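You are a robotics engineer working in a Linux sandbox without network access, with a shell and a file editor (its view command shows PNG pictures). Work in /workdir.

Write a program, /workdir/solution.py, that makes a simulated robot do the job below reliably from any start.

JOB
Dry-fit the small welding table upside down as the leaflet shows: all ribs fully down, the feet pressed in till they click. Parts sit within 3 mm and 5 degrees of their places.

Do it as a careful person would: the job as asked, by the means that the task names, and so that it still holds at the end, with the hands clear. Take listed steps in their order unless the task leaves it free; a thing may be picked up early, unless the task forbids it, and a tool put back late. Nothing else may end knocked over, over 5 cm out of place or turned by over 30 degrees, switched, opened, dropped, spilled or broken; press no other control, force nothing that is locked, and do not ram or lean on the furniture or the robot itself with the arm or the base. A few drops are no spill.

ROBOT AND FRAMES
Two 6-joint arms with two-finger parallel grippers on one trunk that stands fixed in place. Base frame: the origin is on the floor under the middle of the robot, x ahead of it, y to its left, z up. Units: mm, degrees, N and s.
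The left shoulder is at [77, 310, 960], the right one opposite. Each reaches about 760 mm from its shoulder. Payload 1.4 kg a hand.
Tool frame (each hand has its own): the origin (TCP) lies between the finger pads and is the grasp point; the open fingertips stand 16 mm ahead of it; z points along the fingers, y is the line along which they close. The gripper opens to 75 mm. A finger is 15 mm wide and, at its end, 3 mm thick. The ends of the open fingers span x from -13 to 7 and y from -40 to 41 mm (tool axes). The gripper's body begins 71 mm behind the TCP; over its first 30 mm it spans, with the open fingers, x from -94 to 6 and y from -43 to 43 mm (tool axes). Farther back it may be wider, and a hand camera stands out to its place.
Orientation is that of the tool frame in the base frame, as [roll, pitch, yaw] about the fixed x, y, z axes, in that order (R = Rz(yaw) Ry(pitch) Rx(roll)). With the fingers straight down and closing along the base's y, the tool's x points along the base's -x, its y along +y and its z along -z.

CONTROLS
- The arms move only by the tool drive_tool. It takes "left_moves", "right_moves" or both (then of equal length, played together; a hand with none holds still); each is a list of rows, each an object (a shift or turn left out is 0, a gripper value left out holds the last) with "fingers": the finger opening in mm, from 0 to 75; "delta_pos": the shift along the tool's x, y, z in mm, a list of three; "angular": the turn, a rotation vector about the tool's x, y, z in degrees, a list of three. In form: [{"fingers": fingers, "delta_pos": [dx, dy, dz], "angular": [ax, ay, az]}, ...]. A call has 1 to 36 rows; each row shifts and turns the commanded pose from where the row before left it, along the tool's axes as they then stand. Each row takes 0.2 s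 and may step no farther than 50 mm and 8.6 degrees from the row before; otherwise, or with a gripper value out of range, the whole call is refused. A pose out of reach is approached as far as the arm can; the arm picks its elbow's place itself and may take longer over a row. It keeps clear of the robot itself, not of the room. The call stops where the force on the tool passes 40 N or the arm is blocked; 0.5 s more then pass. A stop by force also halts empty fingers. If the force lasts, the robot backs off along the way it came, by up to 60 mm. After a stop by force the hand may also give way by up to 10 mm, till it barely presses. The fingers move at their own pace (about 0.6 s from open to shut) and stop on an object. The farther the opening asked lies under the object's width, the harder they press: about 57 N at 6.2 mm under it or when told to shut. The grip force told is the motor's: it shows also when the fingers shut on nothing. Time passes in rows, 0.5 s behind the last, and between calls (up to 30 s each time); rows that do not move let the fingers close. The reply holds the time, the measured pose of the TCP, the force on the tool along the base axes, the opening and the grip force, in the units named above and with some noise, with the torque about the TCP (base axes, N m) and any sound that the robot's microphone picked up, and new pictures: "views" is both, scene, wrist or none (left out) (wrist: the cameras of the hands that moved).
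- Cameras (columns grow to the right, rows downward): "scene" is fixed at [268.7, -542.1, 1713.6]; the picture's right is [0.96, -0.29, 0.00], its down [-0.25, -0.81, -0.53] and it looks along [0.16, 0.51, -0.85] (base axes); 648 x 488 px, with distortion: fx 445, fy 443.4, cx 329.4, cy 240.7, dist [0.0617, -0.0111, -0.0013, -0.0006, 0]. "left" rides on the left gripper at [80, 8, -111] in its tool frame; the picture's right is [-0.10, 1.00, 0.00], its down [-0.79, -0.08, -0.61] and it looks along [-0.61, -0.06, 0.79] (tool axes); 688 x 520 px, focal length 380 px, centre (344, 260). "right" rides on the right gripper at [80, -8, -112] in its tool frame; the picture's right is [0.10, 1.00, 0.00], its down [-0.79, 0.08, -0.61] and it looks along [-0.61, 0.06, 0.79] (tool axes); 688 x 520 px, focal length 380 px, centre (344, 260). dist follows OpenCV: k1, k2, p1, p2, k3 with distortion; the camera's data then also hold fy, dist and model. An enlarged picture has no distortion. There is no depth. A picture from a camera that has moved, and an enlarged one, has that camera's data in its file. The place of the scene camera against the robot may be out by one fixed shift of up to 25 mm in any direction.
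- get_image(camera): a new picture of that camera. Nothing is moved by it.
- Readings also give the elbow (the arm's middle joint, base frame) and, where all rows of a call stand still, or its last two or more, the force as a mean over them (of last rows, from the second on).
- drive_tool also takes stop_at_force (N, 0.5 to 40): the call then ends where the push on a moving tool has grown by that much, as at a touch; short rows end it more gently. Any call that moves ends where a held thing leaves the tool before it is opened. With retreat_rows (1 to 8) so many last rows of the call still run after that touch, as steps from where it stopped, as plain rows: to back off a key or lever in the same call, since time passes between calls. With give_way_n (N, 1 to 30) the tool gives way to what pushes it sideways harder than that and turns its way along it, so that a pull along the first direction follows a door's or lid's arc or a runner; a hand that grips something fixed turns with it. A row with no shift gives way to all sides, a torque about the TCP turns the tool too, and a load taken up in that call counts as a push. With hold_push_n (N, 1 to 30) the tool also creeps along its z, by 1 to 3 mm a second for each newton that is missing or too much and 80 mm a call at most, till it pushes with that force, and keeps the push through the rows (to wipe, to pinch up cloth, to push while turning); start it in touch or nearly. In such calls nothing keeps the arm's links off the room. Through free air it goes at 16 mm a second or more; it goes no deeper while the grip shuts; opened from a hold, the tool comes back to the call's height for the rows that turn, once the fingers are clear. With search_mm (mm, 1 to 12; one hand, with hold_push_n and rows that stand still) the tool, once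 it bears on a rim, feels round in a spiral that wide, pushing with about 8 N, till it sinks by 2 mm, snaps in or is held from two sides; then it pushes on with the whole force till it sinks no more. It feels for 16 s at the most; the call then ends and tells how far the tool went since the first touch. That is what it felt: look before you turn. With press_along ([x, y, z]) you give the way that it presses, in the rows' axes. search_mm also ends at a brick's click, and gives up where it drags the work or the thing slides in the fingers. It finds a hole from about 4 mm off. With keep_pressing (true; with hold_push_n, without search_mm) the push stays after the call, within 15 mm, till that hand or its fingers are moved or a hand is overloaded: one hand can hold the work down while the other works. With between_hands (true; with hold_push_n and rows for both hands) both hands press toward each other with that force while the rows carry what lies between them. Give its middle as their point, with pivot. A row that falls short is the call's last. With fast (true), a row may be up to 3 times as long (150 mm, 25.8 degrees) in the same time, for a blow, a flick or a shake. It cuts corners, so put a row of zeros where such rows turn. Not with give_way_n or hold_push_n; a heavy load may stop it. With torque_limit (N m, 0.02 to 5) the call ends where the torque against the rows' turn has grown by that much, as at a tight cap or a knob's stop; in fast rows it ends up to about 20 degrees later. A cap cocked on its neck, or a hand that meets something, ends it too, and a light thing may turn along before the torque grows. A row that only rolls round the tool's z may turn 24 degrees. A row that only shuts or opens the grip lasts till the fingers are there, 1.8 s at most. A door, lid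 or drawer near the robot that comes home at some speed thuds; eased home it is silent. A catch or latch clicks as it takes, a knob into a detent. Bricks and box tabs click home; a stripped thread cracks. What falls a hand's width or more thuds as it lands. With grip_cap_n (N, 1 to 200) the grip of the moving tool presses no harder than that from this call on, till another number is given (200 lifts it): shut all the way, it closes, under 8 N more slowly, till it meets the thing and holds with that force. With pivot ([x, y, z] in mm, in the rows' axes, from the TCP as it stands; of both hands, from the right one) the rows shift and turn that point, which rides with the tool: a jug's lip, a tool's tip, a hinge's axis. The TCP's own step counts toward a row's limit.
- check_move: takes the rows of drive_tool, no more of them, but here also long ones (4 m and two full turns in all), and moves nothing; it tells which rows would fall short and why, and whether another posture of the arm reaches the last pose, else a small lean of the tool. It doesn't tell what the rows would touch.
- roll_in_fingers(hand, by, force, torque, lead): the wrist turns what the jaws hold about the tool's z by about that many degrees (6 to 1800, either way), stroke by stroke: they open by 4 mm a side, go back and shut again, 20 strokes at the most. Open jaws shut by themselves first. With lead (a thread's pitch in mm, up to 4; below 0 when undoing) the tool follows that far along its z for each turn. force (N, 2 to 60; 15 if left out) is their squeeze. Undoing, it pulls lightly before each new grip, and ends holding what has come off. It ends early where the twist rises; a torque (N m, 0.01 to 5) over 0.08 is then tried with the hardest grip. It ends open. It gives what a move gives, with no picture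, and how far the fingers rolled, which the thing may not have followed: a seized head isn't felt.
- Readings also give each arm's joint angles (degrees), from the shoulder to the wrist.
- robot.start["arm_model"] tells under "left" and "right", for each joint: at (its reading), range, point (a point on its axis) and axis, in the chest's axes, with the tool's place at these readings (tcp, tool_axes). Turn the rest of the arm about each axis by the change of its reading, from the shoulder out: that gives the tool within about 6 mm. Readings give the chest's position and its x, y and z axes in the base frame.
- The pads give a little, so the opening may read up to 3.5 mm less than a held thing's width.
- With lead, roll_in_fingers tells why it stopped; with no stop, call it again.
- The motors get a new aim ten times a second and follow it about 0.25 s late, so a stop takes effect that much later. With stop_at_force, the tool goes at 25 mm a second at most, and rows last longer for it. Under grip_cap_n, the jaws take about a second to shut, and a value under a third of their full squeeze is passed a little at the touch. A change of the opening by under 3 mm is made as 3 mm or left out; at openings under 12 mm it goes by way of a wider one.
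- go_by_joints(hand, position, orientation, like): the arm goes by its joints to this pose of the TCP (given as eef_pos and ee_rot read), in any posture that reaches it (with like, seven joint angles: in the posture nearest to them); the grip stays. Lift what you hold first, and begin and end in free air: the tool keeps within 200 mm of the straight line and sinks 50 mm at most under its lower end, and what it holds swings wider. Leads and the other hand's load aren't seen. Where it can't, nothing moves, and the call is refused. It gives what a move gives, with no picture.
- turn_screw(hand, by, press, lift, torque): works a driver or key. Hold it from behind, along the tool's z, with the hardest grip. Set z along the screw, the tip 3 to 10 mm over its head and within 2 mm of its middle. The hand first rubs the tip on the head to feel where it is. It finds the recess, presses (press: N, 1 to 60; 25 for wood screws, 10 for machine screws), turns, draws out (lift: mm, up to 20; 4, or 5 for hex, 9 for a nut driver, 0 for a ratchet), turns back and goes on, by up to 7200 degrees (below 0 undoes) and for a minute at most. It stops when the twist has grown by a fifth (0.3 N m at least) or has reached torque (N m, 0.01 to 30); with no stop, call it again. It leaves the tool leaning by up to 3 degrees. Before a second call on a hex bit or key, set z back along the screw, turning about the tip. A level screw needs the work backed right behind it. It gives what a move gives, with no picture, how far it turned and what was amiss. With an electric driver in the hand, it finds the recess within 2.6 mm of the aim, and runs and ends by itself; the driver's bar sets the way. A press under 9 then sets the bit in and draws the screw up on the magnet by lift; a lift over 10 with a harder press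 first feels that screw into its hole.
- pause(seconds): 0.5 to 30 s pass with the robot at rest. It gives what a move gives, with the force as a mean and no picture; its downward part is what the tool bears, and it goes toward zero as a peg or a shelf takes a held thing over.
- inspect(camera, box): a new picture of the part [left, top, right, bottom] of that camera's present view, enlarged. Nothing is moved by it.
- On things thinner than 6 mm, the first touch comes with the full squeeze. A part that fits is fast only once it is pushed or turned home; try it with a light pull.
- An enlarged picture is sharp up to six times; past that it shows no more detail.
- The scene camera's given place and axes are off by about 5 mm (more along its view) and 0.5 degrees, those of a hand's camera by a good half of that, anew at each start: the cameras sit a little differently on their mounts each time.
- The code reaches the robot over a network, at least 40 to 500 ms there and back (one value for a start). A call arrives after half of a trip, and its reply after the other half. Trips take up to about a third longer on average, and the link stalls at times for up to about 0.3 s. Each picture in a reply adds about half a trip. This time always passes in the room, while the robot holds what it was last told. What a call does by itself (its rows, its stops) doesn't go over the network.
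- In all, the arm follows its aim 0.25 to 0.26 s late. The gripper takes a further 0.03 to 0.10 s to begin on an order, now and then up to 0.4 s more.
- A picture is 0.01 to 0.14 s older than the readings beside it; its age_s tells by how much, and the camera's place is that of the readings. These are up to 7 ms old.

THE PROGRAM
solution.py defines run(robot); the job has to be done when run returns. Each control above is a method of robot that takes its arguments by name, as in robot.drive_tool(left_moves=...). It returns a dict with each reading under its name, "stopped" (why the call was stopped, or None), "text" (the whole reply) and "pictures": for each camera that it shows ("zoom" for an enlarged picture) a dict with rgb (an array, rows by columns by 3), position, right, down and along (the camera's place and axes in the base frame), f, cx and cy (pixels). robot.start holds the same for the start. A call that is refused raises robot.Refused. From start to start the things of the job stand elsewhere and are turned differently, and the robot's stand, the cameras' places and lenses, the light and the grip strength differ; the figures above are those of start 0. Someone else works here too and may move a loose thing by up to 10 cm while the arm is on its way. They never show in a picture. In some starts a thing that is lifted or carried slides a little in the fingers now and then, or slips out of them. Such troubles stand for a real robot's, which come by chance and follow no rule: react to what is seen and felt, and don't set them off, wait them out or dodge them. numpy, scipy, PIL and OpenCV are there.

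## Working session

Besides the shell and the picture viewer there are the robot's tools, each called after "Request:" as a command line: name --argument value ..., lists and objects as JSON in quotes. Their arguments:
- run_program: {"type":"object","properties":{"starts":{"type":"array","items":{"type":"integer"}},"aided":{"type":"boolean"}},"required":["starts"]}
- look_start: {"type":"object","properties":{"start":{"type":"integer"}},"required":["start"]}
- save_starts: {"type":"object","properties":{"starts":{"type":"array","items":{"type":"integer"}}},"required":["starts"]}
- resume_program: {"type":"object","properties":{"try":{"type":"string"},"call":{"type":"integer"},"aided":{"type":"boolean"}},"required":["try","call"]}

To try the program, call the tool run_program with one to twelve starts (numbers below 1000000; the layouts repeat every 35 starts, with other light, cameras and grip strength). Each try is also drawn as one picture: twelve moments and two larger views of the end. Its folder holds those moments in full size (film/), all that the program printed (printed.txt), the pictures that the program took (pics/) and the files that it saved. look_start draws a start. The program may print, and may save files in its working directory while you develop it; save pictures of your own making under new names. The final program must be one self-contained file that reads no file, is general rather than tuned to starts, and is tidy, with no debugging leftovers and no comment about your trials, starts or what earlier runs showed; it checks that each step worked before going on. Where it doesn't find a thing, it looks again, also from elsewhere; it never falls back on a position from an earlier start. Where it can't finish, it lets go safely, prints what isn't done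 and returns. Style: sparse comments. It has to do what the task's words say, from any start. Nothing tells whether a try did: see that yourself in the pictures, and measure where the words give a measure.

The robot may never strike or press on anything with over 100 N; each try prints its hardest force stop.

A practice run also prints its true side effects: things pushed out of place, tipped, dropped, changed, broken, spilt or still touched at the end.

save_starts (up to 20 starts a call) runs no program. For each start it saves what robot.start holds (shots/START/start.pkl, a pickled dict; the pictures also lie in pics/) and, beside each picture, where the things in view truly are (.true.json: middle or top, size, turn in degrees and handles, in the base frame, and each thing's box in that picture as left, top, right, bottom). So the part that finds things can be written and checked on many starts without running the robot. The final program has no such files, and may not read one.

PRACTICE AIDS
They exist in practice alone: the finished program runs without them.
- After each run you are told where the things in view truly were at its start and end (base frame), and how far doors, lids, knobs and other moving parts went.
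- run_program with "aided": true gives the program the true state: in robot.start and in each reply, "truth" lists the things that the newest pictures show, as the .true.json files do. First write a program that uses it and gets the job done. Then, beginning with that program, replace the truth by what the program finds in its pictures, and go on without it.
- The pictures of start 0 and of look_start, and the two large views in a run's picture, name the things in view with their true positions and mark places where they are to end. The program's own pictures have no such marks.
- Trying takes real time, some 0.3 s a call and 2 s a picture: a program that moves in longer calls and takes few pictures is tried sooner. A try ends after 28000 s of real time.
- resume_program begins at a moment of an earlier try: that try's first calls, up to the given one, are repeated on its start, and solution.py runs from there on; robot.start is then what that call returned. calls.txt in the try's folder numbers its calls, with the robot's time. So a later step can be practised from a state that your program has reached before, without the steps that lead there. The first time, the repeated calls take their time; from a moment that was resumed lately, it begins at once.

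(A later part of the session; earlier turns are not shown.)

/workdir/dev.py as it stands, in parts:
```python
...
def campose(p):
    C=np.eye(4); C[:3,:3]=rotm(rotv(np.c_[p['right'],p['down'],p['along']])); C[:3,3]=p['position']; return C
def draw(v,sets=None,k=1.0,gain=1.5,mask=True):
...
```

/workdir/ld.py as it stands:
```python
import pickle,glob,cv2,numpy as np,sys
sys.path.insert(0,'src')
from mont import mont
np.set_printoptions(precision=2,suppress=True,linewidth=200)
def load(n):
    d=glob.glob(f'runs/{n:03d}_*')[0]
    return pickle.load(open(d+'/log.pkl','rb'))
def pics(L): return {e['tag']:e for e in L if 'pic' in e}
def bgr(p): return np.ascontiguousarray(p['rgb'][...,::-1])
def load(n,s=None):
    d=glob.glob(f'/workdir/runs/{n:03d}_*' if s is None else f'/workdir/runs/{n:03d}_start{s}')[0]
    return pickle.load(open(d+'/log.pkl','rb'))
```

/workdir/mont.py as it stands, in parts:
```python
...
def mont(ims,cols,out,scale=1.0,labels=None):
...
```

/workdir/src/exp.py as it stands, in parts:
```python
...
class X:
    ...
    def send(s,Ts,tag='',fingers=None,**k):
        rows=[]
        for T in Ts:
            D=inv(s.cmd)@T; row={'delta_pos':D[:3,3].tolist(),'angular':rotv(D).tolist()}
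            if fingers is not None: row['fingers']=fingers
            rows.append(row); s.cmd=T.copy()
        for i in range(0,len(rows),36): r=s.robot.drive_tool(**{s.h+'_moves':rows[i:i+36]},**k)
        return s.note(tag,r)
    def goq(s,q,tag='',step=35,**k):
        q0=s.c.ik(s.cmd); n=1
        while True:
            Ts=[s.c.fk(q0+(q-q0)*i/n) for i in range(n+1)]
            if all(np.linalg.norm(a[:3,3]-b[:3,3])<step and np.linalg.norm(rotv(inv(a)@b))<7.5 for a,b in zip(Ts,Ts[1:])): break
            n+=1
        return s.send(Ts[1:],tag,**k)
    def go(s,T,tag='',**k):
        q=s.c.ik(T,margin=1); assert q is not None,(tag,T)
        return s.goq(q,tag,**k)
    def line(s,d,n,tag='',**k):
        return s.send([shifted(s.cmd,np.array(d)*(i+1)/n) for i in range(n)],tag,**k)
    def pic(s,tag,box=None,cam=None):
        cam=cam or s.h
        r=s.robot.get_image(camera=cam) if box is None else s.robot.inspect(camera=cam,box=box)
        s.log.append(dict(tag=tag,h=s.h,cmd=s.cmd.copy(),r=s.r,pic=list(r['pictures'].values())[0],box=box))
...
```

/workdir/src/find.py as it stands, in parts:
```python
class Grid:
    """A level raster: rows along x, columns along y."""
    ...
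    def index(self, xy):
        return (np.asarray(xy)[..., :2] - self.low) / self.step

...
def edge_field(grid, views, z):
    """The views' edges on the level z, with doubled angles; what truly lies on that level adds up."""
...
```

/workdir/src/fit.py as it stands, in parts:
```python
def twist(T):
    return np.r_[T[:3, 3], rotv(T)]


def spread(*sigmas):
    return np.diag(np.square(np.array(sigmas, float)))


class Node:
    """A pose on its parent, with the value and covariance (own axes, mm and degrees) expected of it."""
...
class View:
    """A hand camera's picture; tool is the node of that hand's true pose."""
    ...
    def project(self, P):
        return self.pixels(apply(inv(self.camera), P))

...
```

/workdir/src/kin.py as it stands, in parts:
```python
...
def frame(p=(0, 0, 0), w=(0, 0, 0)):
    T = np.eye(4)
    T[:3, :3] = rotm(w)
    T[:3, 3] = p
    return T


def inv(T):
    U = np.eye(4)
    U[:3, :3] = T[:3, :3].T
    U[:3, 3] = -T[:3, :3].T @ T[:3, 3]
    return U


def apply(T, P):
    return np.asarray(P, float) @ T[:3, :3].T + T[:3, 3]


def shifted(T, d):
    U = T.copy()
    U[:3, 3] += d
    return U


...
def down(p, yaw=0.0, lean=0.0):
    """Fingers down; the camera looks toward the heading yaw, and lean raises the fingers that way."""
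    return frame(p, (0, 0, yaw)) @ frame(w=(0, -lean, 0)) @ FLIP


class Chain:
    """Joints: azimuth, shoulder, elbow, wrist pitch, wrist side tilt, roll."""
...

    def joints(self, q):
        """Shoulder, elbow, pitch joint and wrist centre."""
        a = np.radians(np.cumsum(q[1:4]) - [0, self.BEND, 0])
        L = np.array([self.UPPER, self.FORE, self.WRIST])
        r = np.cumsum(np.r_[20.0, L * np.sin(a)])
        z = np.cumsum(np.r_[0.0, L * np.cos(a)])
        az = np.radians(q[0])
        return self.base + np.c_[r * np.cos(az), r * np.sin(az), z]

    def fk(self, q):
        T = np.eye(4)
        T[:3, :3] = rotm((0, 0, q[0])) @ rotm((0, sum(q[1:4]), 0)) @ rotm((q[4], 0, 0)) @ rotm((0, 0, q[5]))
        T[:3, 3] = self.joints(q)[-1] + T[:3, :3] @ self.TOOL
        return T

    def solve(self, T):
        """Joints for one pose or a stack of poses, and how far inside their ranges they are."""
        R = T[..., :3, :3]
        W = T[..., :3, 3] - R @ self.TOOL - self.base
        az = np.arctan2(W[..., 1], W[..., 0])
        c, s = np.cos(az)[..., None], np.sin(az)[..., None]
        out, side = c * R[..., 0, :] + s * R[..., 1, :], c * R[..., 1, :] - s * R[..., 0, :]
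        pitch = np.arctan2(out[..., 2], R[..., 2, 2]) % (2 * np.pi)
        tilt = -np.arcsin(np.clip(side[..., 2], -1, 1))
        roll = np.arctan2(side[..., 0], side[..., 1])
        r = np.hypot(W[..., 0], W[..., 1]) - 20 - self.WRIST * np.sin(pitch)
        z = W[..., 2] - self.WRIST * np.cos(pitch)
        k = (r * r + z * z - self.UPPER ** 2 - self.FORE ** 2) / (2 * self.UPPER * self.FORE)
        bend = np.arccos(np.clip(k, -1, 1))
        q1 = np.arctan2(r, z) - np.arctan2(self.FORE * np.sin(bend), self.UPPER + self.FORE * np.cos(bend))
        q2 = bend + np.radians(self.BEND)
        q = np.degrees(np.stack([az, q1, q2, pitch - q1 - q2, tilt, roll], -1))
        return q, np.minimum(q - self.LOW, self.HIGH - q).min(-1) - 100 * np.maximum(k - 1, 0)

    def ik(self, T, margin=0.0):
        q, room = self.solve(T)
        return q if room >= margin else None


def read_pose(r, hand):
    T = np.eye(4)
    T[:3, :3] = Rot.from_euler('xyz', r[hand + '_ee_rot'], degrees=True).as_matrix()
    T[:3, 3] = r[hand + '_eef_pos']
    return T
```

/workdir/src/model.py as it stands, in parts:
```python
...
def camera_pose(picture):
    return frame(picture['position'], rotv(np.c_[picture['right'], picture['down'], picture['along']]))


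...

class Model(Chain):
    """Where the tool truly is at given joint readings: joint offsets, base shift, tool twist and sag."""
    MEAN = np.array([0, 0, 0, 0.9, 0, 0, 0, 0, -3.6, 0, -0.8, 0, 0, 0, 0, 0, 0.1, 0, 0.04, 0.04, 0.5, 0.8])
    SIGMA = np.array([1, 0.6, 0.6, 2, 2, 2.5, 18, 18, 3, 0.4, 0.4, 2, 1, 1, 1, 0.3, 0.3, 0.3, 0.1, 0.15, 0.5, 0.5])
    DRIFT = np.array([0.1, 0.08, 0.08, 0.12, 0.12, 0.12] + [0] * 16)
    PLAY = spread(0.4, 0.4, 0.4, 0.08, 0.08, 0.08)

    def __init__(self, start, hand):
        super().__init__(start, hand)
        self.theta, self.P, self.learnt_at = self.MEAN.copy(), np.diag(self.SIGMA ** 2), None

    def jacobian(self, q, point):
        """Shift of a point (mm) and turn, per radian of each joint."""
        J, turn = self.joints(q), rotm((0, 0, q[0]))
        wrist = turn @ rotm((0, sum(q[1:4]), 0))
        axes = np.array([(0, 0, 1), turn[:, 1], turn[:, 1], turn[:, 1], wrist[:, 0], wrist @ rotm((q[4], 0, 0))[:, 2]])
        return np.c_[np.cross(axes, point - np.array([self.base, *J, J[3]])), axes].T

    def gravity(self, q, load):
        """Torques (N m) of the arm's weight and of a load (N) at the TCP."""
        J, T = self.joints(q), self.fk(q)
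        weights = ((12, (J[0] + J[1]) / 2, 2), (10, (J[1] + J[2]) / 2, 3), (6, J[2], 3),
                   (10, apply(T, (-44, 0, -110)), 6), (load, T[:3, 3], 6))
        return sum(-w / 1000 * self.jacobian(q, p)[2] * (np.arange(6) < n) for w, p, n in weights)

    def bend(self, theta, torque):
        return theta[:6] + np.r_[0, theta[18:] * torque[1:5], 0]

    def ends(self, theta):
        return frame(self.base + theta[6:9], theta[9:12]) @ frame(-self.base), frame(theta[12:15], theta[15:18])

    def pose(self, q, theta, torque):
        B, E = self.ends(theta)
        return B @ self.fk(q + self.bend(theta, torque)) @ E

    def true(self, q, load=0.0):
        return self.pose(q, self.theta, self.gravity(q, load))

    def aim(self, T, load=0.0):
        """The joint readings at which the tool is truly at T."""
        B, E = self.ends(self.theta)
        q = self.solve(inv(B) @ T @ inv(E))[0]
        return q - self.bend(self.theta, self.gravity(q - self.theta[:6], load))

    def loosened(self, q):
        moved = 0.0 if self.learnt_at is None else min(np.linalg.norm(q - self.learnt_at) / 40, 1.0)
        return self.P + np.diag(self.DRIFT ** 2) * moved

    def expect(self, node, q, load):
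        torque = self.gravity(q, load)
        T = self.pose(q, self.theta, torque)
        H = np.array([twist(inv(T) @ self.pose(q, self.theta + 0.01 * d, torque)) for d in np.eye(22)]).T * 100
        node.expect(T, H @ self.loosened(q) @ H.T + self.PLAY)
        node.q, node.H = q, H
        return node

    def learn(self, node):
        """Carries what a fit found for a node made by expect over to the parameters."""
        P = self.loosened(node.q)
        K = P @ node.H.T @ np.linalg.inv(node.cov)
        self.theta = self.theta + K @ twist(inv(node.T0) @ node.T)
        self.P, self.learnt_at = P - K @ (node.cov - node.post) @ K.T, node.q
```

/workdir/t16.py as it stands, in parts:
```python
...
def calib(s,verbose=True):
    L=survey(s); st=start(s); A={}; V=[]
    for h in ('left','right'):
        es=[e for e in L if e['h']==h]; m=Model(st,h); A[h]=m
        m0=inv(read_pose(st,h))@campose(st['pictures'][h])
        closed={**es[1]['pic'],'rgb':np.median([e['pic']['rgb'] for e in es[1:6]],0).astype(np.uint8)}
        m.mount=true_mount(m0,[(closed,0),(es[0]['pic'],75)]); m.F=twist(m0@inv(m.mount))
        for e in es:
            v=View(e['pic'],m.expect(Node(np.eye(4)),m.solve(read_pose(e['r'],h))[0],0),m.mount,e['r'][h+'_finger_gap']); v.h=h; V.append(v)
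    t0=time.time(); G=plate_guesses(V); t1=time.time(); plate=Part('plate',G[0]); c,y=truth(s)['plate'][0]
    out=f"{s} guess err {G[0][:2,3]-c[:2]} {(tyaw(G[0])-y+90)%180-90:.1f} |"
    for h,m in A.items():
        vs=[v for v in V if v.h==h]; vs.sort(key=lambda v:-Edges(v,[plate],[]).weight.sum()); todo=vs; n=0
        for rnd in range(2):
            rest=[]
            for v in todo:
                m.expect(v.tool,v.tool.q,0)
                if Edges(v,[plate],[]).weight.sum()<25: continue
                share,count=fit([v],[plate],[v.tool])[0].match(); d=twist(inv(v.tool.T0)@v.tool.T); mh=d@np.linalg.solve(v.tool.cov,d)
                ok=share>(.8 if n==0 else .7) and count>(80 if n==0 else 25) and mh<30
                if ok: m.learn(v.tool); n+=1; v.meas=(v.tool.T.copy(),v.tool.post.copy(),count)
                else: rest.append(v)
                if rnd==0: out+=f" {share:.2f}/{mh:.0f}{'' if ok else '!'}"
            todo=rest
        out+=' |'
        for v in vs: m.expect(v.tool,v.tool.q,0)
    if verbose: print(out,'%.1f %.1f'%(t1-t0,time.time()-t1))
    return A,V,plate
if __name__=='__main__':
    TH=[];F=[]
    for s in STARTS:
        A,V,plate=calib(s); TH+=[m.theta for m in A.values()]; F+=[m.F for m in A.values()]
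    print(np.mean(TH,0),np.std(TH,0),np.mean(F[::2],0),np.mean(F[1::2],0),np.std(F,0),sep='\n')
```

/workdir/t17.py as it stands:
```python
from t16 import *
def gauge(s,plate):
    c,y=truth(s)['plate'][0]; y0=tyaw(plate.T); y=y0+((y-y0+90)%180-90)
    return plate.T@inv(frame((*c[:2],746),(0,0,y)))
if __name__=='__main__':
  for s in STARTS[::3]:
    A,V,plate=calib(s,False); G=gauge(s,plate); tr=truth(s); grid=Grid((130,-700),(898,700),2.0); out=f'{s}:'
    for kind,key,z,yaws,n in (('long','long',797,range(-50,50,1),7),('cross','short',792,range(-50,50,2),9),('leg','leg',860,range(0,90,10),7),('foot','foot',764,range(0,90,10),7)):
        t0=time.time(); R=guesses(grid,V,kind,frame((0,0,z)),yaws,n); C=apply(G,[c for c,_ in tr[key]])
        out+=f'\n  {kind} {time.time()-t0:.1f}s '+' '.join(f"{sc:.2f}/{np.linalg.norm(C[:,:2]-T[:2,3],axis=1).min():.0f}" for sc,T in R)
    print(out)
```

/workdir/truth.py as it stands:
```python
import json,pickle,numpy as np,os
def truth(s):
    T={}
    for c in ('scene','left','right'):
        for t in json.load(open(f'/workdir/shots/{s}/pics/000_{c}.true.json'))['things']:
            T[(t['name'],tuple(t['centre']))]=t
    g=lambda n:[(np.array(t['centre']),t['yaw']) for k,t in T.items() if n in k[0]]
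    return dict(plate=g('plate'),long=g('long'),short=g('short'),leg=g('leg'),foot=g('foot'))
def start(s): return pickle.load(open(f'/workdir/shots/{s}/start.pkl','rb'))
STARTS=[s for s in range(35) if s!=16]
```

```bash
cd /workdir
cat > e5.py <<'E'
def aimcam(eye,at,m,c):
    best=None
    for roll in range(-180,180,10):
        z=np.array(at,float)-eye; z/=np.linalg.norm(z); x=np.cross(z,[0,0,1]); x/=np.linalg.norm(x)
        C=np.eye(4); C[:3,:3]=np.c_[x,np.cross(z,x),z]; C[:3,3]=eye; T=C@frame(w=(0,0,roll))@frame(w=(-12,0,0))@inv(m); q,room=c.solve(T)
        if best is None or room>best[0]: best=(room,T)
    return best[1]
def run(robot):
    log=[]; A={h:X(robot,h,log) for h in ('left','right')}; L,R=A['left'],A['right']
    try:
        m=inv(read_pose(robot.start,'right'))@camera_pose(robot.start['pictures']['right'])
        R.go(aimcam(np.array([380,-200,1050.]),(380,150,1000),m,R.c),fingers=0)
        for yaw,lean,f in ((0,10,75),(-90,10,30),(70,0,0)):
            L.go(down((400,170,920),yaw,lean),fingers=f); R.r=L.r; R.pic('g')
        rng=np.random.default_rng(1); L.go(down((380,250,900),0,15),fingers=5); q0=L.c.ik(L.cmd); d=np.array([.3,.8,.6,.5,.4,.4])
        for name,amp,n in (('a',1.6,10),('b',2.2,14),('c',1.3,6),('d',1.6,20)):
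            E=[]
            for i in range(8):
                q=q0+rng.normal(size=6)*3; L.goq(q)
                w=np.linspace(amp,.5,n)*(-1)**np.arange(n)
                if name=='d': w=np.repeat(w[::2]*(-1)**np.arange(n//2),2)
                r=L.send([L.c.fk(q+d*k) for k in w]+[L.c.fk(q)]); M=read_pose(r,'left'); E.append(np.r_[M[:3,3]-L.cmd[:3,3],L.c.solve(M)[0]-q])
            print(name,np.mean(E,0),np.std(E,0))
    finally:
        pickle.dump(log,open('log.pkl','wb'))
E
cat src/kin.py src/shapes.py src/fit.py src/model.py src/exp.py e5.py > solution.py
```

```text
(no output)
```

Request:
run_program --starts '[9,25]'

```text
start 9: the program ran to its end; ended at 153 s after 72 calls; force stops 0; side effects: none; picture: runs/015_start9/film.png
truly, at the start (base frame, mm): slotted table plate middle [442.0, -16.0, 743.0], turned -85.0 degrees; long tabbed rib middle [408.0, 301.0, 773.0], turned 8.0 degrees; long tabbed rib middle [413.0, 266.0, 773.0], turned 8.0 degrees; long tabbed rib middle [418.0, 230.0, 773.0], turned 8.0 degrees; long tabbed rib middle [423.0, 194.0, 773.0], turned 8.0 degrees; short cross rib middle [460.0, -210.0, 770.0], turned 0.0 degrees; short cross rib middle [460.0, -246.0, 770.0], turned 0.0 degrees; short cross rib middle [460.0, -282.0, 770.0], turned 0.0 degrees; short cross rib middle [460.0, -318.0, 770.0], turned 0.0 degrees; short cross rib middle [460.0, -354.0, 770.0], turned 0.0 degrees; short cross rib middle [460.0, -390.0, 770.0], turned 0.0 degrees; square tube leg middle [564.0, 388.0, 800.0], turned 43.0 degrees; square tube leg middle [214.0, 291.0, 800.0], turned -109.0 degrees; square tube leg middle [390.0, 481.0, 800.0], turned 64.0 degrees; square tube leg middle [257.0, 435.0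, 800.0], turned 138.0 degrees; push-in foot middle [302.0, -408.0, 752.0], turned 12.0 degrees
truly, at the end (base frame, mm): slotted table plate middle [442.0, -16.0, 743.0], turned -85.0 degrees; long tabbed rib middle [408.0, 301.0, 773.0], turned 8.0 degrees; long tabbed rib middle [413.0, 266.0, 773.0], turned 8.0 degrees; long tabbed rib middle [418.0, 230.0, 773.0], turned 8.0 degrees; long tabbed rib middle [423.0, 194.0, 773.0], turned 8.0 degrees; short cross rib middle [460.0, -210.0, 770.0], turned 0.0 degrees; short cross rib middle [460.0, -246.0, 770.0], turned 0.0 degrees; short cross rib middle [460.0, -282.0, 770.0], turned 0.0 degrees; short cross rib middle [460.0, -318.0, 770.0], turned 0.0 degrees; short cross rib middle [460.0, -354.0, 770.0], turned 0.0 degrees; short cross rib middle [460.0, -390.0, 770.0], turned 0.0 degrees; square tube leg middle [564.0, 388.0, 800.0], turned 43.0 degrees; square tube leg middle [214.0, 291.0, 800.0], turned -109.0 degrees; square tube leg middle [390.0, 481.0, 800.0], turned 64.0 degrees; square tube leg middle [257.0, 435.0, 800.0], turned 138.0 degrees; push-in foot middle [302.0, -408.0, 752.0], turned 12.0 degrees
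a [-0.41 -0.07 -0.65  0.02  0.04  0.09 -0.02  0.08 -0.07] [0.47 0.42 0.7  0.08 0.1  0.07 0.08 0.09 0.08]
b [-0.28 -0.69 -1.05 -0.09  0.18  0.03 -0.03  0.05 -0.11] [0.59 0.42 0.65 0.07 0.09 0.12 0.11 0.07 0.14]
c [-0.4  -0.59 -0.64 -0.07  0.07  0.06 -0.01  0.06 -0.12] [0.62 0.53 0.38 0.07 0.17 0.21 0.19 0.09 0.08]
d [ 0.13 -0.72 -0.76 -0.09  0.08  0.09 -0.19  0.02 -0.18] [0.88 0.28 0.37 0.05 0.08 0.15 0.17 0.05 0.13]

start 25: the program ran to its end; ended at 150 s after 72 calls; force stops 0; side effects: none; picture: runs/015_start25/film.png
truly, at the start (base frame, mm): slotted table plate middle [396.0, 1.0, 743.0], turned -10.0 degrees; long tabbed rib middle [437.0, 278.0, 773.0], turned -6.0 degrees; long tabbed rib middle [434.0, 242.0, 773.0], turned -6.0 degrees; long tabbed rib middle [430.0, 207.0, 773.0], turned -6.0 degrees; long tabbed rib middle [426.0, 171.0, 773.0], turned -6.0 degrees; short cross rib middle [488.0, -256.0, 770.0], turned -6.0 degrees; short cross rib middle [484.0, -292.0, 770.0], turned -6.0 degrees; short cross rib middle [481.0, -328.0, 770.0], turned -6.0 degrees; short cross rib middle [477.0, -364.0, 770.0], turned -6.0 degrees; short cross rib middle [474.0, -400.0, 770.0], turned -6.0 degrees; short cross rib middle [470.0, -436.0, 770.0], turned -6.0 degrees; square tube leg middle [336.0, 386.0, 800.0], turned 89.0 degrees; square tube leg middle [252.0, 397.0, 800.0], turned 62.0 degrees; square tube leg middle [436.0, 402.0, 800.0], turned -97.0 degrees; square tube leg middle [230.0, 310.0, 800.0], turned 15.0 degrees; push-in foot middle [284.0, -533.0, 752.0], turned -20.0 degrees
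truly, at the end (base frame, mm): slotted table plate middle [396.0, 1.0, 743.0], turned -10.0 degrees; long tabbed rib middle [437.0, 278.0, 773.0], turned -6.0 degrees; long tabbed rib middle [434.0, 242.0, 773.0], turned -6.0 degrees; long tabbed rib middle [430.0, 207.0, 773.0], turned -6.0 degrees; long tabbed rib middle [426.0, 171.0, 773.0], turned -6.0 degrees; short cross rib middle [488.0, -256.0, 770.0], turned -6.0 degrees; short cross rib middle [484.0, -292.0, 770.0], turned -6.0 degrees; short cross rib middle [481.0, -328.0, 770.0], turned -6.0 degrees; short cross rib middle [477.0, -364.0, 770.0], turned -6.0 degrees; short cross rib middle [474.0, -400.0, 770.0], turned -6.0 degrees; short cross rib middle [470.0, -436.0, 770.0], turned -6.0 degrees; square tube leg middle [336.0, 386.0, 800.0], turned 89.0 degrees; square tube leg middle [252.0, 397.0, 800.0], turned 62.0 degrees; square tube leg middle [436.0, 402.0, 800.0], turned -97.0 degrees; square tube leg middle [230.0, 310.0, 800.0], turned 15.0 degrees; push-in foot middle [284.0, -533.0, 752.0], turned -20.0 degrees
a [-0.05 -0.21 -0.75  0.02  0.12  0.02 -0.05  0.09 -0.05] [0.98 0.52 0.56 0.1  0.2  0.21 0.16 0.07 0.08]
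b [-0.21 -0.46 -0.55 -0.05  0.13 -0.03  0.04  0.05 -0.05] [0.84 0.59 0.3  0.09 0.17 0.14 0.12 0.11 0.14]
c [ 0.18 -0.72 -1.29 -0.06  0.21  0.04 -0.17  0.08 -0.12] [0.74 0.48 0.72 0.09 0.15 0.13 0.18 0.1  0.12]
d [ 0.12 -0.4  -0.18 -0.07  0.04 -0.01 -0.03 -0.03 -0.13] [0.64 0.57 0.8  0.12 0.11 0.09 0.12 0.1  0.09]
```

```bash
cd /workdir
cat > src/space.py <<'E'


def gripper_balls(gap):
    """Balls (x, y, z, radius) that fill the fingers, the gripper's body and the camera, in the tool frame."""
    balls = []
    for z in (14.5, 11, 6.5, 1, -6, -15, -26, -40, -55):
        back, r = np.interp(-z, (-16, 6, 58), (-5, -17, -70)), np.interp(-z, (-16, 16, 58), (3, 7, 24)) / 2
        balls += [(x, side * (gap / 2 + r), z, r) for x in np.linspace(back + r, 8 - r, 3 + (z < 0)) for side in (-1, 1)]
    balls += [(x, y, -84, 22) for x in (-74, -44, -12) for y in (-29, 0, 29)]
    return np.array(balls + [(-44, 0, -125, 38), (-44, 0, -166, 40), (87, 0, -122, 31), (48, 0, -135, 24), (8, 0, -135, 24)])
E
cat > t22.py <<'E'
from dev import *
L=[e for e in load(15,9) if 'pic' in e]; ims=[]
for e in L:
    v=View(e['pic'],Node(np.eye(4)),campose(e['pic']),0); im=cv2.convertScaleAbs(bgr(e['pic']),alpha=2); im2=im.copy()
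    T=read_pose(e['r'],'left'); B=gripper_balls(e['r']['left_finger_gap']); P=apply(T,B[:,:3]); d=apply(inv(v.camera),P)[:,2]
    for uv,r in zip(v.project(P),B[:,3]*380/d): cv2.circle(im2,tuple(uv.astype(int)),int(r),(0,255,0))
    c=Chain(start(9),'left'); J=c.joints(c.solve(T)[0])
    for p in J[1:]: cv2.circle(im2,tuple(v.project(p).astype(int)),int(40*380/apply(inv(v.camera),p)[2]),(0,0,255))
    ims.append(im2[:400])
mont(ims,3,'v/m.png',.9)
E
python3 t22.py
```

```text
(no output)
```

View /workdir/v/m.png

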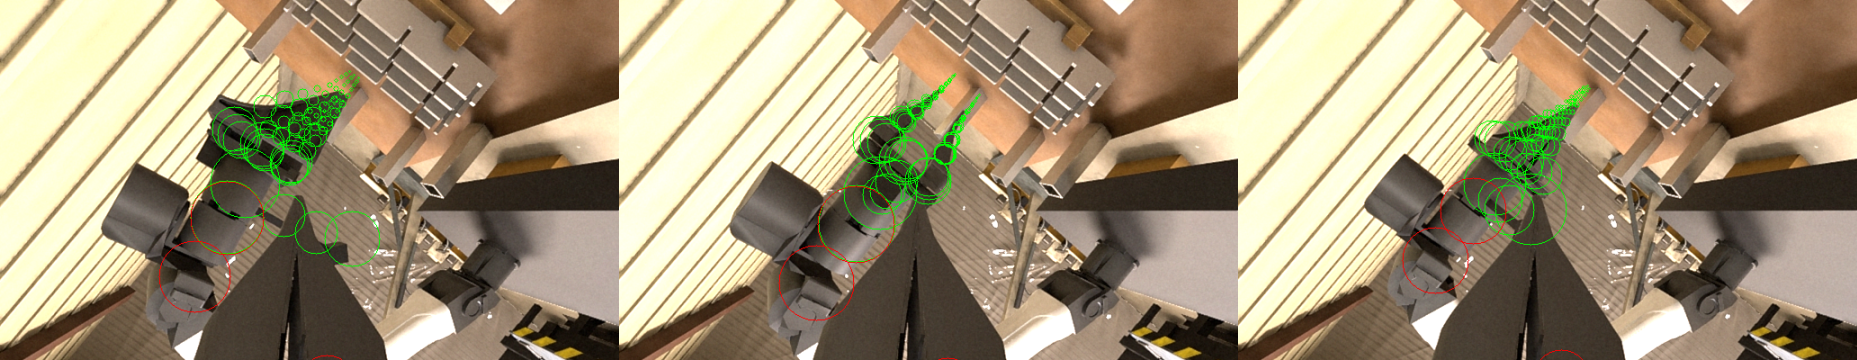

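```bash
cd /workdir; cat > t22.py <<'E'
from dev import *
L=[e for e in load(15,25) if 'pic' in e]; e=L[0]
v=View(e['pic'],Node(np.eye(4)),campose(e['pic']),0); T=read_pose(e['r'],'left'); ims=[]
for k,(e,ax) in enumerate(((L[0],0),(L[1],1))):
    T=read_pose(e['r'],'left'); X,Z=np.meshgrid(np.arange(-200,160,.6),np.arange(-290,50,.6)); P=np.dstack([X,0*X,Z]) if ax==0 else np.dstack([0*X-44,X,Z])
    im=cv2.convertScaleAbs(cv2.remap(bgr(e['pic']),v.project(apply(T,P)).astype(np.float32),None,cv2.INTER_CUBIC),alpha=2.2)
    for b in gripper_balls(e['r']['left_finger_gap']): cv2.circle(im,(int((b[ax]+200)/.6),int((b[2]+290)/.6)),int(b[3]/.6),(0,255,0))
    ims.append(im)
mont(ims,2,'v/m.png')
E
python3 t22.py
```

```text
(no output)
```

View /workdir/v/m.png

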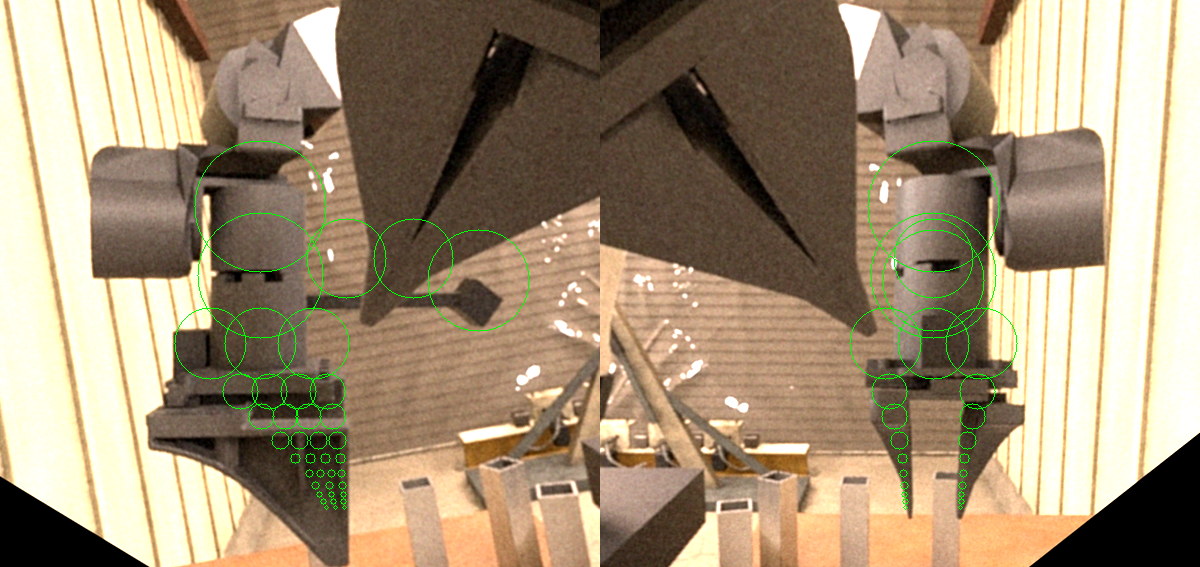

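```bash
cd /workdir
cat > t23.py <<'E'
from t17 import *
s=9; A,V,plate=calib(s,False); G=gauge(s,plate); ims=[]
for v in (V[2],V[8],V[13],V[19]):
    im=draw(v,None,1,2.2,False)
    for z,col in ((890,(0,255,0)),):
        for x in (100,150):
            P=apply(G,[(x,y,z) for y in range(-500,501,50)]); ok=apply(inv(v.camera),P)[:,2]>30
            for p,y in zip(v.project(P)[ok],np.arange(-500,501,50)[ok]): cv2.circle(im,tuple(p.astype(int)),2,col,-1); cv2.putText(im,f'{y}' if x==150 else '',tuple(p.astype(int)),0,.35,col)
    ims.append(im)
ims=[ims[0],ims[2],cv2.imread(f'shots/{s}/pics/000_scene.png')]
mont(ims,3,'v/m.png',.9)
E
python3 t23.py
```

```text
(no output)
```

View /workdir/v/m.png

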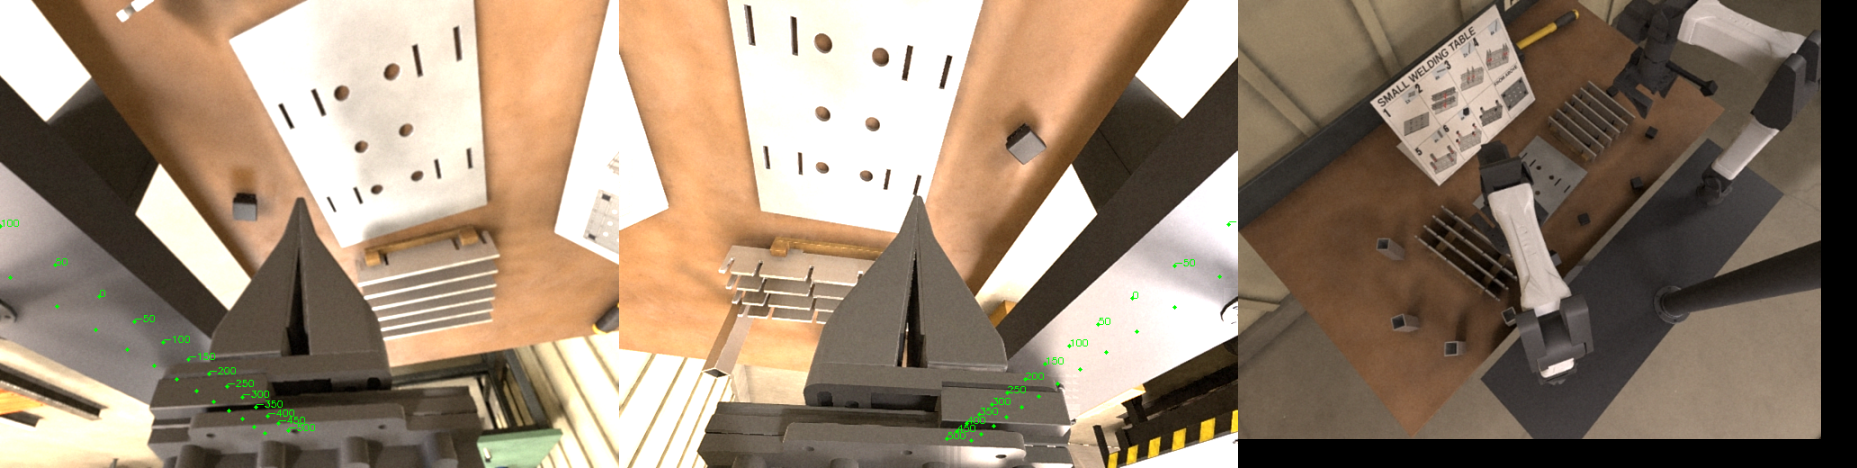

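```bash
cd /workdir; cat > t23.py <<'E'
from t17 import *
for s in (9,25,3,6):
    A,V,plate=calib(s,False); G=gauge(s,plate); out=[]
    sc=start(s)['pictures']['scene']
    for v in V: v.tool.T=inv(G)@v.tool.T
    g=Grid((60,-300),(380,300),1.5)
    for z in list(range(740,745,10))+list(range(820,930,8)):
        f=-edge_field(g,V,z).real.mean(1); i=f.argmax(); out.append(f'{z}:{g.xy[i,0,0]:.0f}/{f[i]:.2f}')
    print(s,' '.join(out))
    v=View(sc,Node(np.eye(4)),campose(sc),0); v.clear[:]=True
    if s==9:
        X,Y=np.meshgrid(np.arange(400,-200,-2.),np.arange(600,-600,-2.),indexing='ij'); im=cv2.remap(bgr(sc),v.project(np.dstack([X,Y,0*X+893])).astype(np.float32),None,cv2.INTER_LINEAR); im=cv2.convertScaleAbs(im,alpha=2)
        for k in range(0,600,50): cv2.line(im,(k,0),(k,300),(0,255,0)); cv2.line(im,(0,k),(600,k),(0,255,0))
        cv2.imwrite('v/m.png',im)
E
python3 t23.py
```

```text
9 740:380/0.16 820:380/0.18 828:380/0.18 836:380/0.19 844:380/0.19 852:380/0.19 860:380/0.18 868:380/0.18 876:380/0.18 884:380/0.19 892:380/0.19 900:380/0.19 908:380/0.19 916:380/0.19 924:380/0.18
25 740:380/0.15 820:380/0.20 828:380/0.20 836:380/0.20 844:380/0.21 852:380/0.20 860:380/0.21 868:380/0.21 876:380/0.21 884:380/0.22 892:380/0.22 900:380/0.23 908:380/0.22 916:380/0.22 924:380/0.21
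3 740:380/0.18 820:380/0.20 828:380/0.20 836:380/0.19 844:380/0.19 852:380/0.19 860:380/0.19 868:380/0.20 876:380/0.21 884:380/0.21 892:380/0.20 900:380/0.20 908:380/0.20 916:380/0.20 924:380/0.20
6 740:380/0.08 820:380/0.14 828:380/0.14 836:380/0.13 844:380/0.14 852:380/0.15 860:380/0.16 868:380/0.17 876:380/0.17 884:380/0.18 892:380/0.19 900:380/0.19 908:380/0.17 916:380/0.17 924:380/0.17
```

View /workdir/v/m.png

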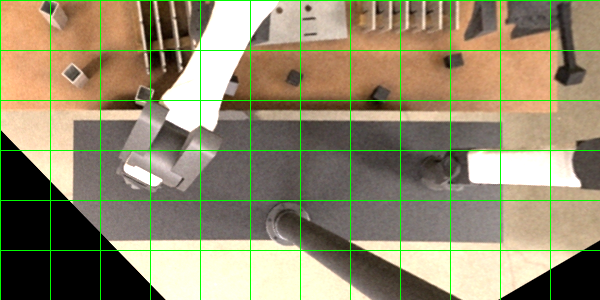

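```bash
cd /workdir; sed -i 's/f=-edge_field(g,V,z).real.mean(1)/f=edge_field(g,V,z).real.mean(1)[:(200 if z<800 else 100)]/; s/range(820,930,8)/range(780,930,8)/' t23.py; python3 t23.py
```

```text
9 740:190/0.43 780:219/0.36 788:82/0.32 796:165/0.42 804:100/0.33 812:178/0.41 820:165/0.32 828:129/0.32 836:138/0.30 844:208/0.37 852:158/0.29 860:165/0.35 868:177/0.35 876:192/0.32 884:195/0.37 892:204/0.34 900:192/0.28 908:192/0.26 916:192/0.24 924:192/0.21
25 740:189/0.48 780:216/0.37 788:222/0.39 796:226/0.28 804:170/0.23 812:177/0.28 820:208/0.27 828:190/0.34 836:207/0.34 844:206/0.46 852:206/0.31 860:206/0.27 868:176/0.38 876:192/0.23 884:192/0.36 892:194/0.25 900:194/0.25 908:192/0.25 916:192/0.22 924:189/0.19
3 740:190/0.48 780:218/0.43 788:84/0.34 796:165/0.45 804:102/0.34 812:182/0.33 820:180/0.34 828:192/0.38 836:178/0.35 844:207/0.44 852:177/0.34 860:165/0.36 868:176/0.59 876:176/0.31 884:194/0.48 892:194/0.30 900:194/0.30 908:194/0.25 916:171/0.25 924:171/0.22
6 740:340/0.62 780:70/0.32 788:80/0.31 796:164/0.39 804:99/0.31 812:108/0.34 820:117/0.32 828:126/0.30 836:136/0.31 844:146/0.34 852:154/0.32 860:164/0.54 868:172/0.34 876:183/0.24 884:192/0.21 892:201/0.21 900:162/0.18 908:162/0.16 916:164/0.11 924:164/0.11
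```

```bash
cd /workdir
python3 - <<'E'
s=open('src/kin.py').read()
a=s.index("    def joints(self, q):"); b=s.index("    def solve(self, T):")
s=s[:a]+'''    def joints(self, q):
        """Shoulder, elbow, pitch joint and wrist centre."""
        a = np.radians(np.cumsum(q[..., 1:4], -1) - [0, self.BEND, 0])
        L, zero = np.array([self.UPPER, self.FORE, self.WRIST]), np.zeros_like(a[..., :1])
        r = np.cumsum(np.concatenate([zero + 20, L * np.sin(a)], -1), -1)
        z = np.cumsum(np.concatenate([zero, L * np.cos(a)], -1), -1)
        az = np.radians(q[..., :1])
        return self.base + np.stack([r * np.cos(az), r * np.sin(az), z], -1)

    def wrist(self, q):
        return spin(2, q[..., 0]) @ spin(1, q[..., 1:4].sum(-1)) @ spin(0, q[..., 4])

    def fk(self, q):
        T = self.wrist(q) @ spin(2, q[..., 5])
        T[..., :3, 3] = self.joints(q)[..., 3, :] + T[..., :3, :3] @ self.TOOL
        return T

    def jacobian(self, q, point):
        """For each joint, a point's shift (mm) and turn per radian."""
        J, W, side = self.joints(q), self.wrist(q), spin(2, q[..., 0])[..., :3, 1]
        axes = np.stack([side * 0 + (0, 0, 1), side, side, side, W[..., :3, 0], W[..., :3, 2]], -2)
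        on = np.concatenate([J[..., :1, :] * 0 + self.base, J, J[..., 3:, :]], -2)
        return np.concatenate([np.cross(axes, point[..., None, :] - on), axes], -1)

'''+s[b:]
s=s.replace('''        """Joints for one pose or a stack of poses, and how far inside their ranges they are."""
''','''        """Joints for a pose or a stack of poses; out of reach, the elbow's angle goes on falling."""
''')
s=s.replace('''        q = np.degrees(np.stack([az, q1, q2, pitch - q1 - q2, tilt, roll], -1))
        return q, np.minimum(q - self.LOW, self.HIGH - q).min(-1) - 100 * np.maximum(k - 1, 0)

    def ik(self, T, margin=0.0):
        q, room = self.solve(T)
        return q if room >= margin else None
''','''        return np.degrees(np.stack([az, q1, q2 - np.maximum(k - 1, 0), pitch - q1 - q2, tilt, roll], -1))

    def room(self, q):
        return np.minimum(q - self.LOW, self.HIGH - q).min(-1)
''')
s=s.replace('''def inv(T):''','''def spin(axis, angle):
    """Turns about x, y or z, for one angle or a stack of them."""
    a, i, j = np.radians(angle), (axis + 1) % 3, (axis + 2) % 3
    T = np.tile(np.eye(4), np.shape(a) + (1, 1))
    T[..., i, i] = T[..., j, j] = np.cos(a)
    T[..., j, i], T[..., i, j] = np.sin(a), -np.sin(a)
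    return T


def inv(T):''')
s=s.replace('''    return np.asarray(P, float) @ T[:3, :3].T + T[:3, 3]''','''    P = np.asarray(P, float)
    return P @ T[..., :3, :3].swapaxes(-1, -2) + (T[..., :3, 3] if P.ndim == 1 or T.ndim == 2 else T[..., None, :3, 3])''')
s=s.replace("    U[:3, 3] += d\n","    U[..., :3, 3] += d\n")
open('src/kin.py','w').write(s)

s=open('src/model.py').read()
a=s.index("class Model")
s=s[:a]+'''class Model(Chain):
    """Where the tool truly is at given joint readings.

    Parameters: joint offsets (6), base pose (6), tool pose (6), sag per N m (4), half the backlash (3).
    """
    MEAN = np.array([0, 0, 0, 0.9, 0, 0, 0, 0, -3.6, 0, -0.8, 0, 0, 0, 0, 0, 0.1, 0, 0.04, 0.04, 0.5, 0.8, 0.1, 0, 0])
    SIGMA = np.array([1, 0.6, 0.6, 2, 2, 2.5, 18, 18, 3, 0.4, 0.4, 2, 1, 1, 1, 0.3, 0.3, 0.3, 0.1, 0.15, 0.5, 0.5, 0.1, 0.1, 0.1])
    DRIFT = np.array([0.08, 0.08, 0.08, 0.12, 0.12, 0.12] + [0] * 6 + [0.3] * 3 + [0] * 10)
    PLAY = spread(0.25, 0.25, 0.25, 0.06, 0.06, 0.06)

    def __init__(self, start, hand):
        super().__init__(start, hand)
        self.theta, self.P, self.learnt_at = self.MEAN.copy(), np.diag(self.SIGMA ** 2), None

    def gravity(self, q):
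        """The joint torques (N m) of the arm's own weight."""
        J = self.joints(q)
        weights = ((12, J[..., :2, :].mean(-2), 2), (10, J[..., 1:3, :].mean(-2), 3), (6, J[..., 2, :], 3),
                   (10, apply(self.fk(q), (-44, 0, -110)), 6))
        return sum(-w / 1000 * self.jacobian(q, p)[..., 2] * (np.arange(6) < n) for w, p, n in weights)

    def bend(self, theta, torque, slack):
        return theta[:6] + np.r_[0, theta[18:22], 0] * torque - np.r_[theta[22], 0, 0, 0, theta[23:]] * slack

    def ends(self, theta):
        return frame(self.base + theta[6:9], theta[9:12]) @ frame(-self.base), frame(theta[12:15], theta[15:18])

    def pose(self, q, torque=None, slack=0.0, theta=None):
        theta = self.theta if theta is None else theta
        B, E = self.ends(theta)
        return B @ self.fk(q + self.bend(theta, self.gravity(q) if torque is None else torque, slack)) @ E

    def aim(self, T, torque=(0, 7, 5.5, 0.3, 0, 0), slack=0.0):
        """The joint readings at which the tool is truly at T."""
        B, E = self.ends(self.theta)
        return self.solve(inv(B) @ T @ inv(E)) - self.bend(self.theta, np.array(torque), slack)

    def loosened(self, q):
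        moved = 0.0 if self.learnt_at is None else min(0.15 + np.linalg.norm(q - self.learnt_at) / 40, 1.0)
        return self.P + np.diag(self.DRIFT ** 2) * moved

    def expect(self, node, q, torque, slack):
        T = self.pose(q, torque, slack)
        H = np.array([twist(inv(T) @ self.pose(q, torque, slack, self.theta + d / 100)) for d in np.eye(len(self.theta))]).T * 100
        node.expect(T, H @ self.loosened(q) @ H.T + self.PLAY)
        node.reading, node.H = (q, torque, slack), H
        return node

    def learn(self, node):
        """Carries what a fit found for a node made by expect over to the parameters."""
        q = node.reading[0]
        P = self.loosened(q)
        K = P @ node.H.T @ np.linalg.inv(node.cov)
        self.theta = self.theta + K @ twist(inv(node.T0) @ node.T)
        self.P, self.learnt_at = P - K @ (node.cov - node.post) @ K.T, q
'''
open('src/model.py','w').write(s)
s=open('t16.py').read()
s=s.replace("""        for e in es:
            v=View(e['pic'],m.expect(Node(np.eye(4)),m.solve(read_pose(e['r'],h))[0],0),""","""        prev=m.solve(read_pose(st,h)); slack=np.zeros(6)
        for e in es:
            q=m.solve(read_pose(e['r'],h)); slack=np.clip(slack+(q-prev)/.3,-1,1); prev=q
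            v=View(e['pic'],m.expect(Node(np.eye(4)),q,m.gravity(q),slack),""").replace("m.expect(v.tool,v.tool.q,0)","m.expect(v.tool,*v.tool.reading)").replace("calib(s); TH","calib(s,False); MS+=[(A[v.h],v.tool.reading,v.meas) for v in V if hasattr(v,'meas')]; TH").replace("TH=[];F=[]","TH=[];F=[];MS=[]")
s+="    pickle.dump([(id(m),m.base,r,x) for m,r,x in MS],open('meas.pkl','wb'))\n"
open('t16.py','w').write(s)
E
python3 t16.py; cat > t24.py <<'E'
from dev import *
MS=pickle.load(open('meas.pkl','rb')); groups={}
for k,(i,base,r,x) in enumerate(MS): groups.setdefault((i,base[1]),[]).append((r,x))
m=Model(start(0),'left'); mean,sig=Model.MEAN.copy(),Model.SIGMA.copy(); play=np.array([.4,.4,.4,.08,.08,.08]); TH={k:mean.copy() for k in groups}; LIN={}
for it in range(40):
    Ps=[];res=[]
    for k,g in groups.items():
        m.base=np.array([60,k[1],960.])
        if it<3:
            m.theta=TH[k]; L=[]
            for r,(T,post,c) in g: n=m.expect(Node(np.eye(4)),*r); L.append((n.H,twist(inv(n.T)@T)+n.H@m.theta,post))
            LIN[k]=L
        A=np.diag(1/sig**2); b=mean/sig**2
        for H,y,post in LIN[k]: W=np.linalg.inv(post+np.diag(play**2)); A=A+H.T@W@H; b=b+H.T@W@y
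        P=np.linalg.inv(A); TH[k]=P@b; Ps.append(np.diag(P)); res+=[y-H@TH[k] for H,y,post in LIN[k] if post[0,0]<.3]
    X=np.array(list(TH.values())); mean=X.mean(0); sig=np.sqrt(X.var(0)+np.mean(Ps,0))
print(len(groups),mean,sig,np.std(res,0),sep='\n')
E
python3 t24.py
```

```text
[ 0.12  0.1  -0.04  0.98 -0.01  0.4  -0.85 -4.88 -3.84 -0.01 -0.84  0.49 -0.34 -0.08  0.1  -0.01  0.1   0.01  0.04  0.03  0.55  0.87  0.13  0.06  0.04]
[ 0.39  0.21  0.1   1.68  1.4   2.15 19.59 13.84  0.93  0.16  0.22  1.51  0.38  0.29  0.16  0.09  0.06  0.03  0.01  0.04  0.15  0.08  0.02  0.02  0.03]
[ 0.09  1.11 -0.55  0.02  0.06  0.04]
[ 0.11 -0.91  0.14 -0.    0.07 -0.05]
[2.54 2.33 2.52 0.17 0.13 0.18]
68
[ 0.12  0.2  -0.16  0.67 -0.02  0.39 -1.21 -4.85 -2.56 -0.02 -0.82  0.49 -0.74 -0.04 -0.47 -0.01 -0.01  0.01  0.03  0.11  0.54  1.42  0.13  0.11  0.05]
[ 0.92  0.17  0.12  1.75  1.4   2.19 19.64 13.88  0.57  0.14  0.21  1.65  0.09  0.11  0.31  0.06  0.03  0.12  0.    0.05  0.13  0.13  0.01  0.01  0.01]
[0.38 0.52 0.4  0.09 0.07 0.08]
```

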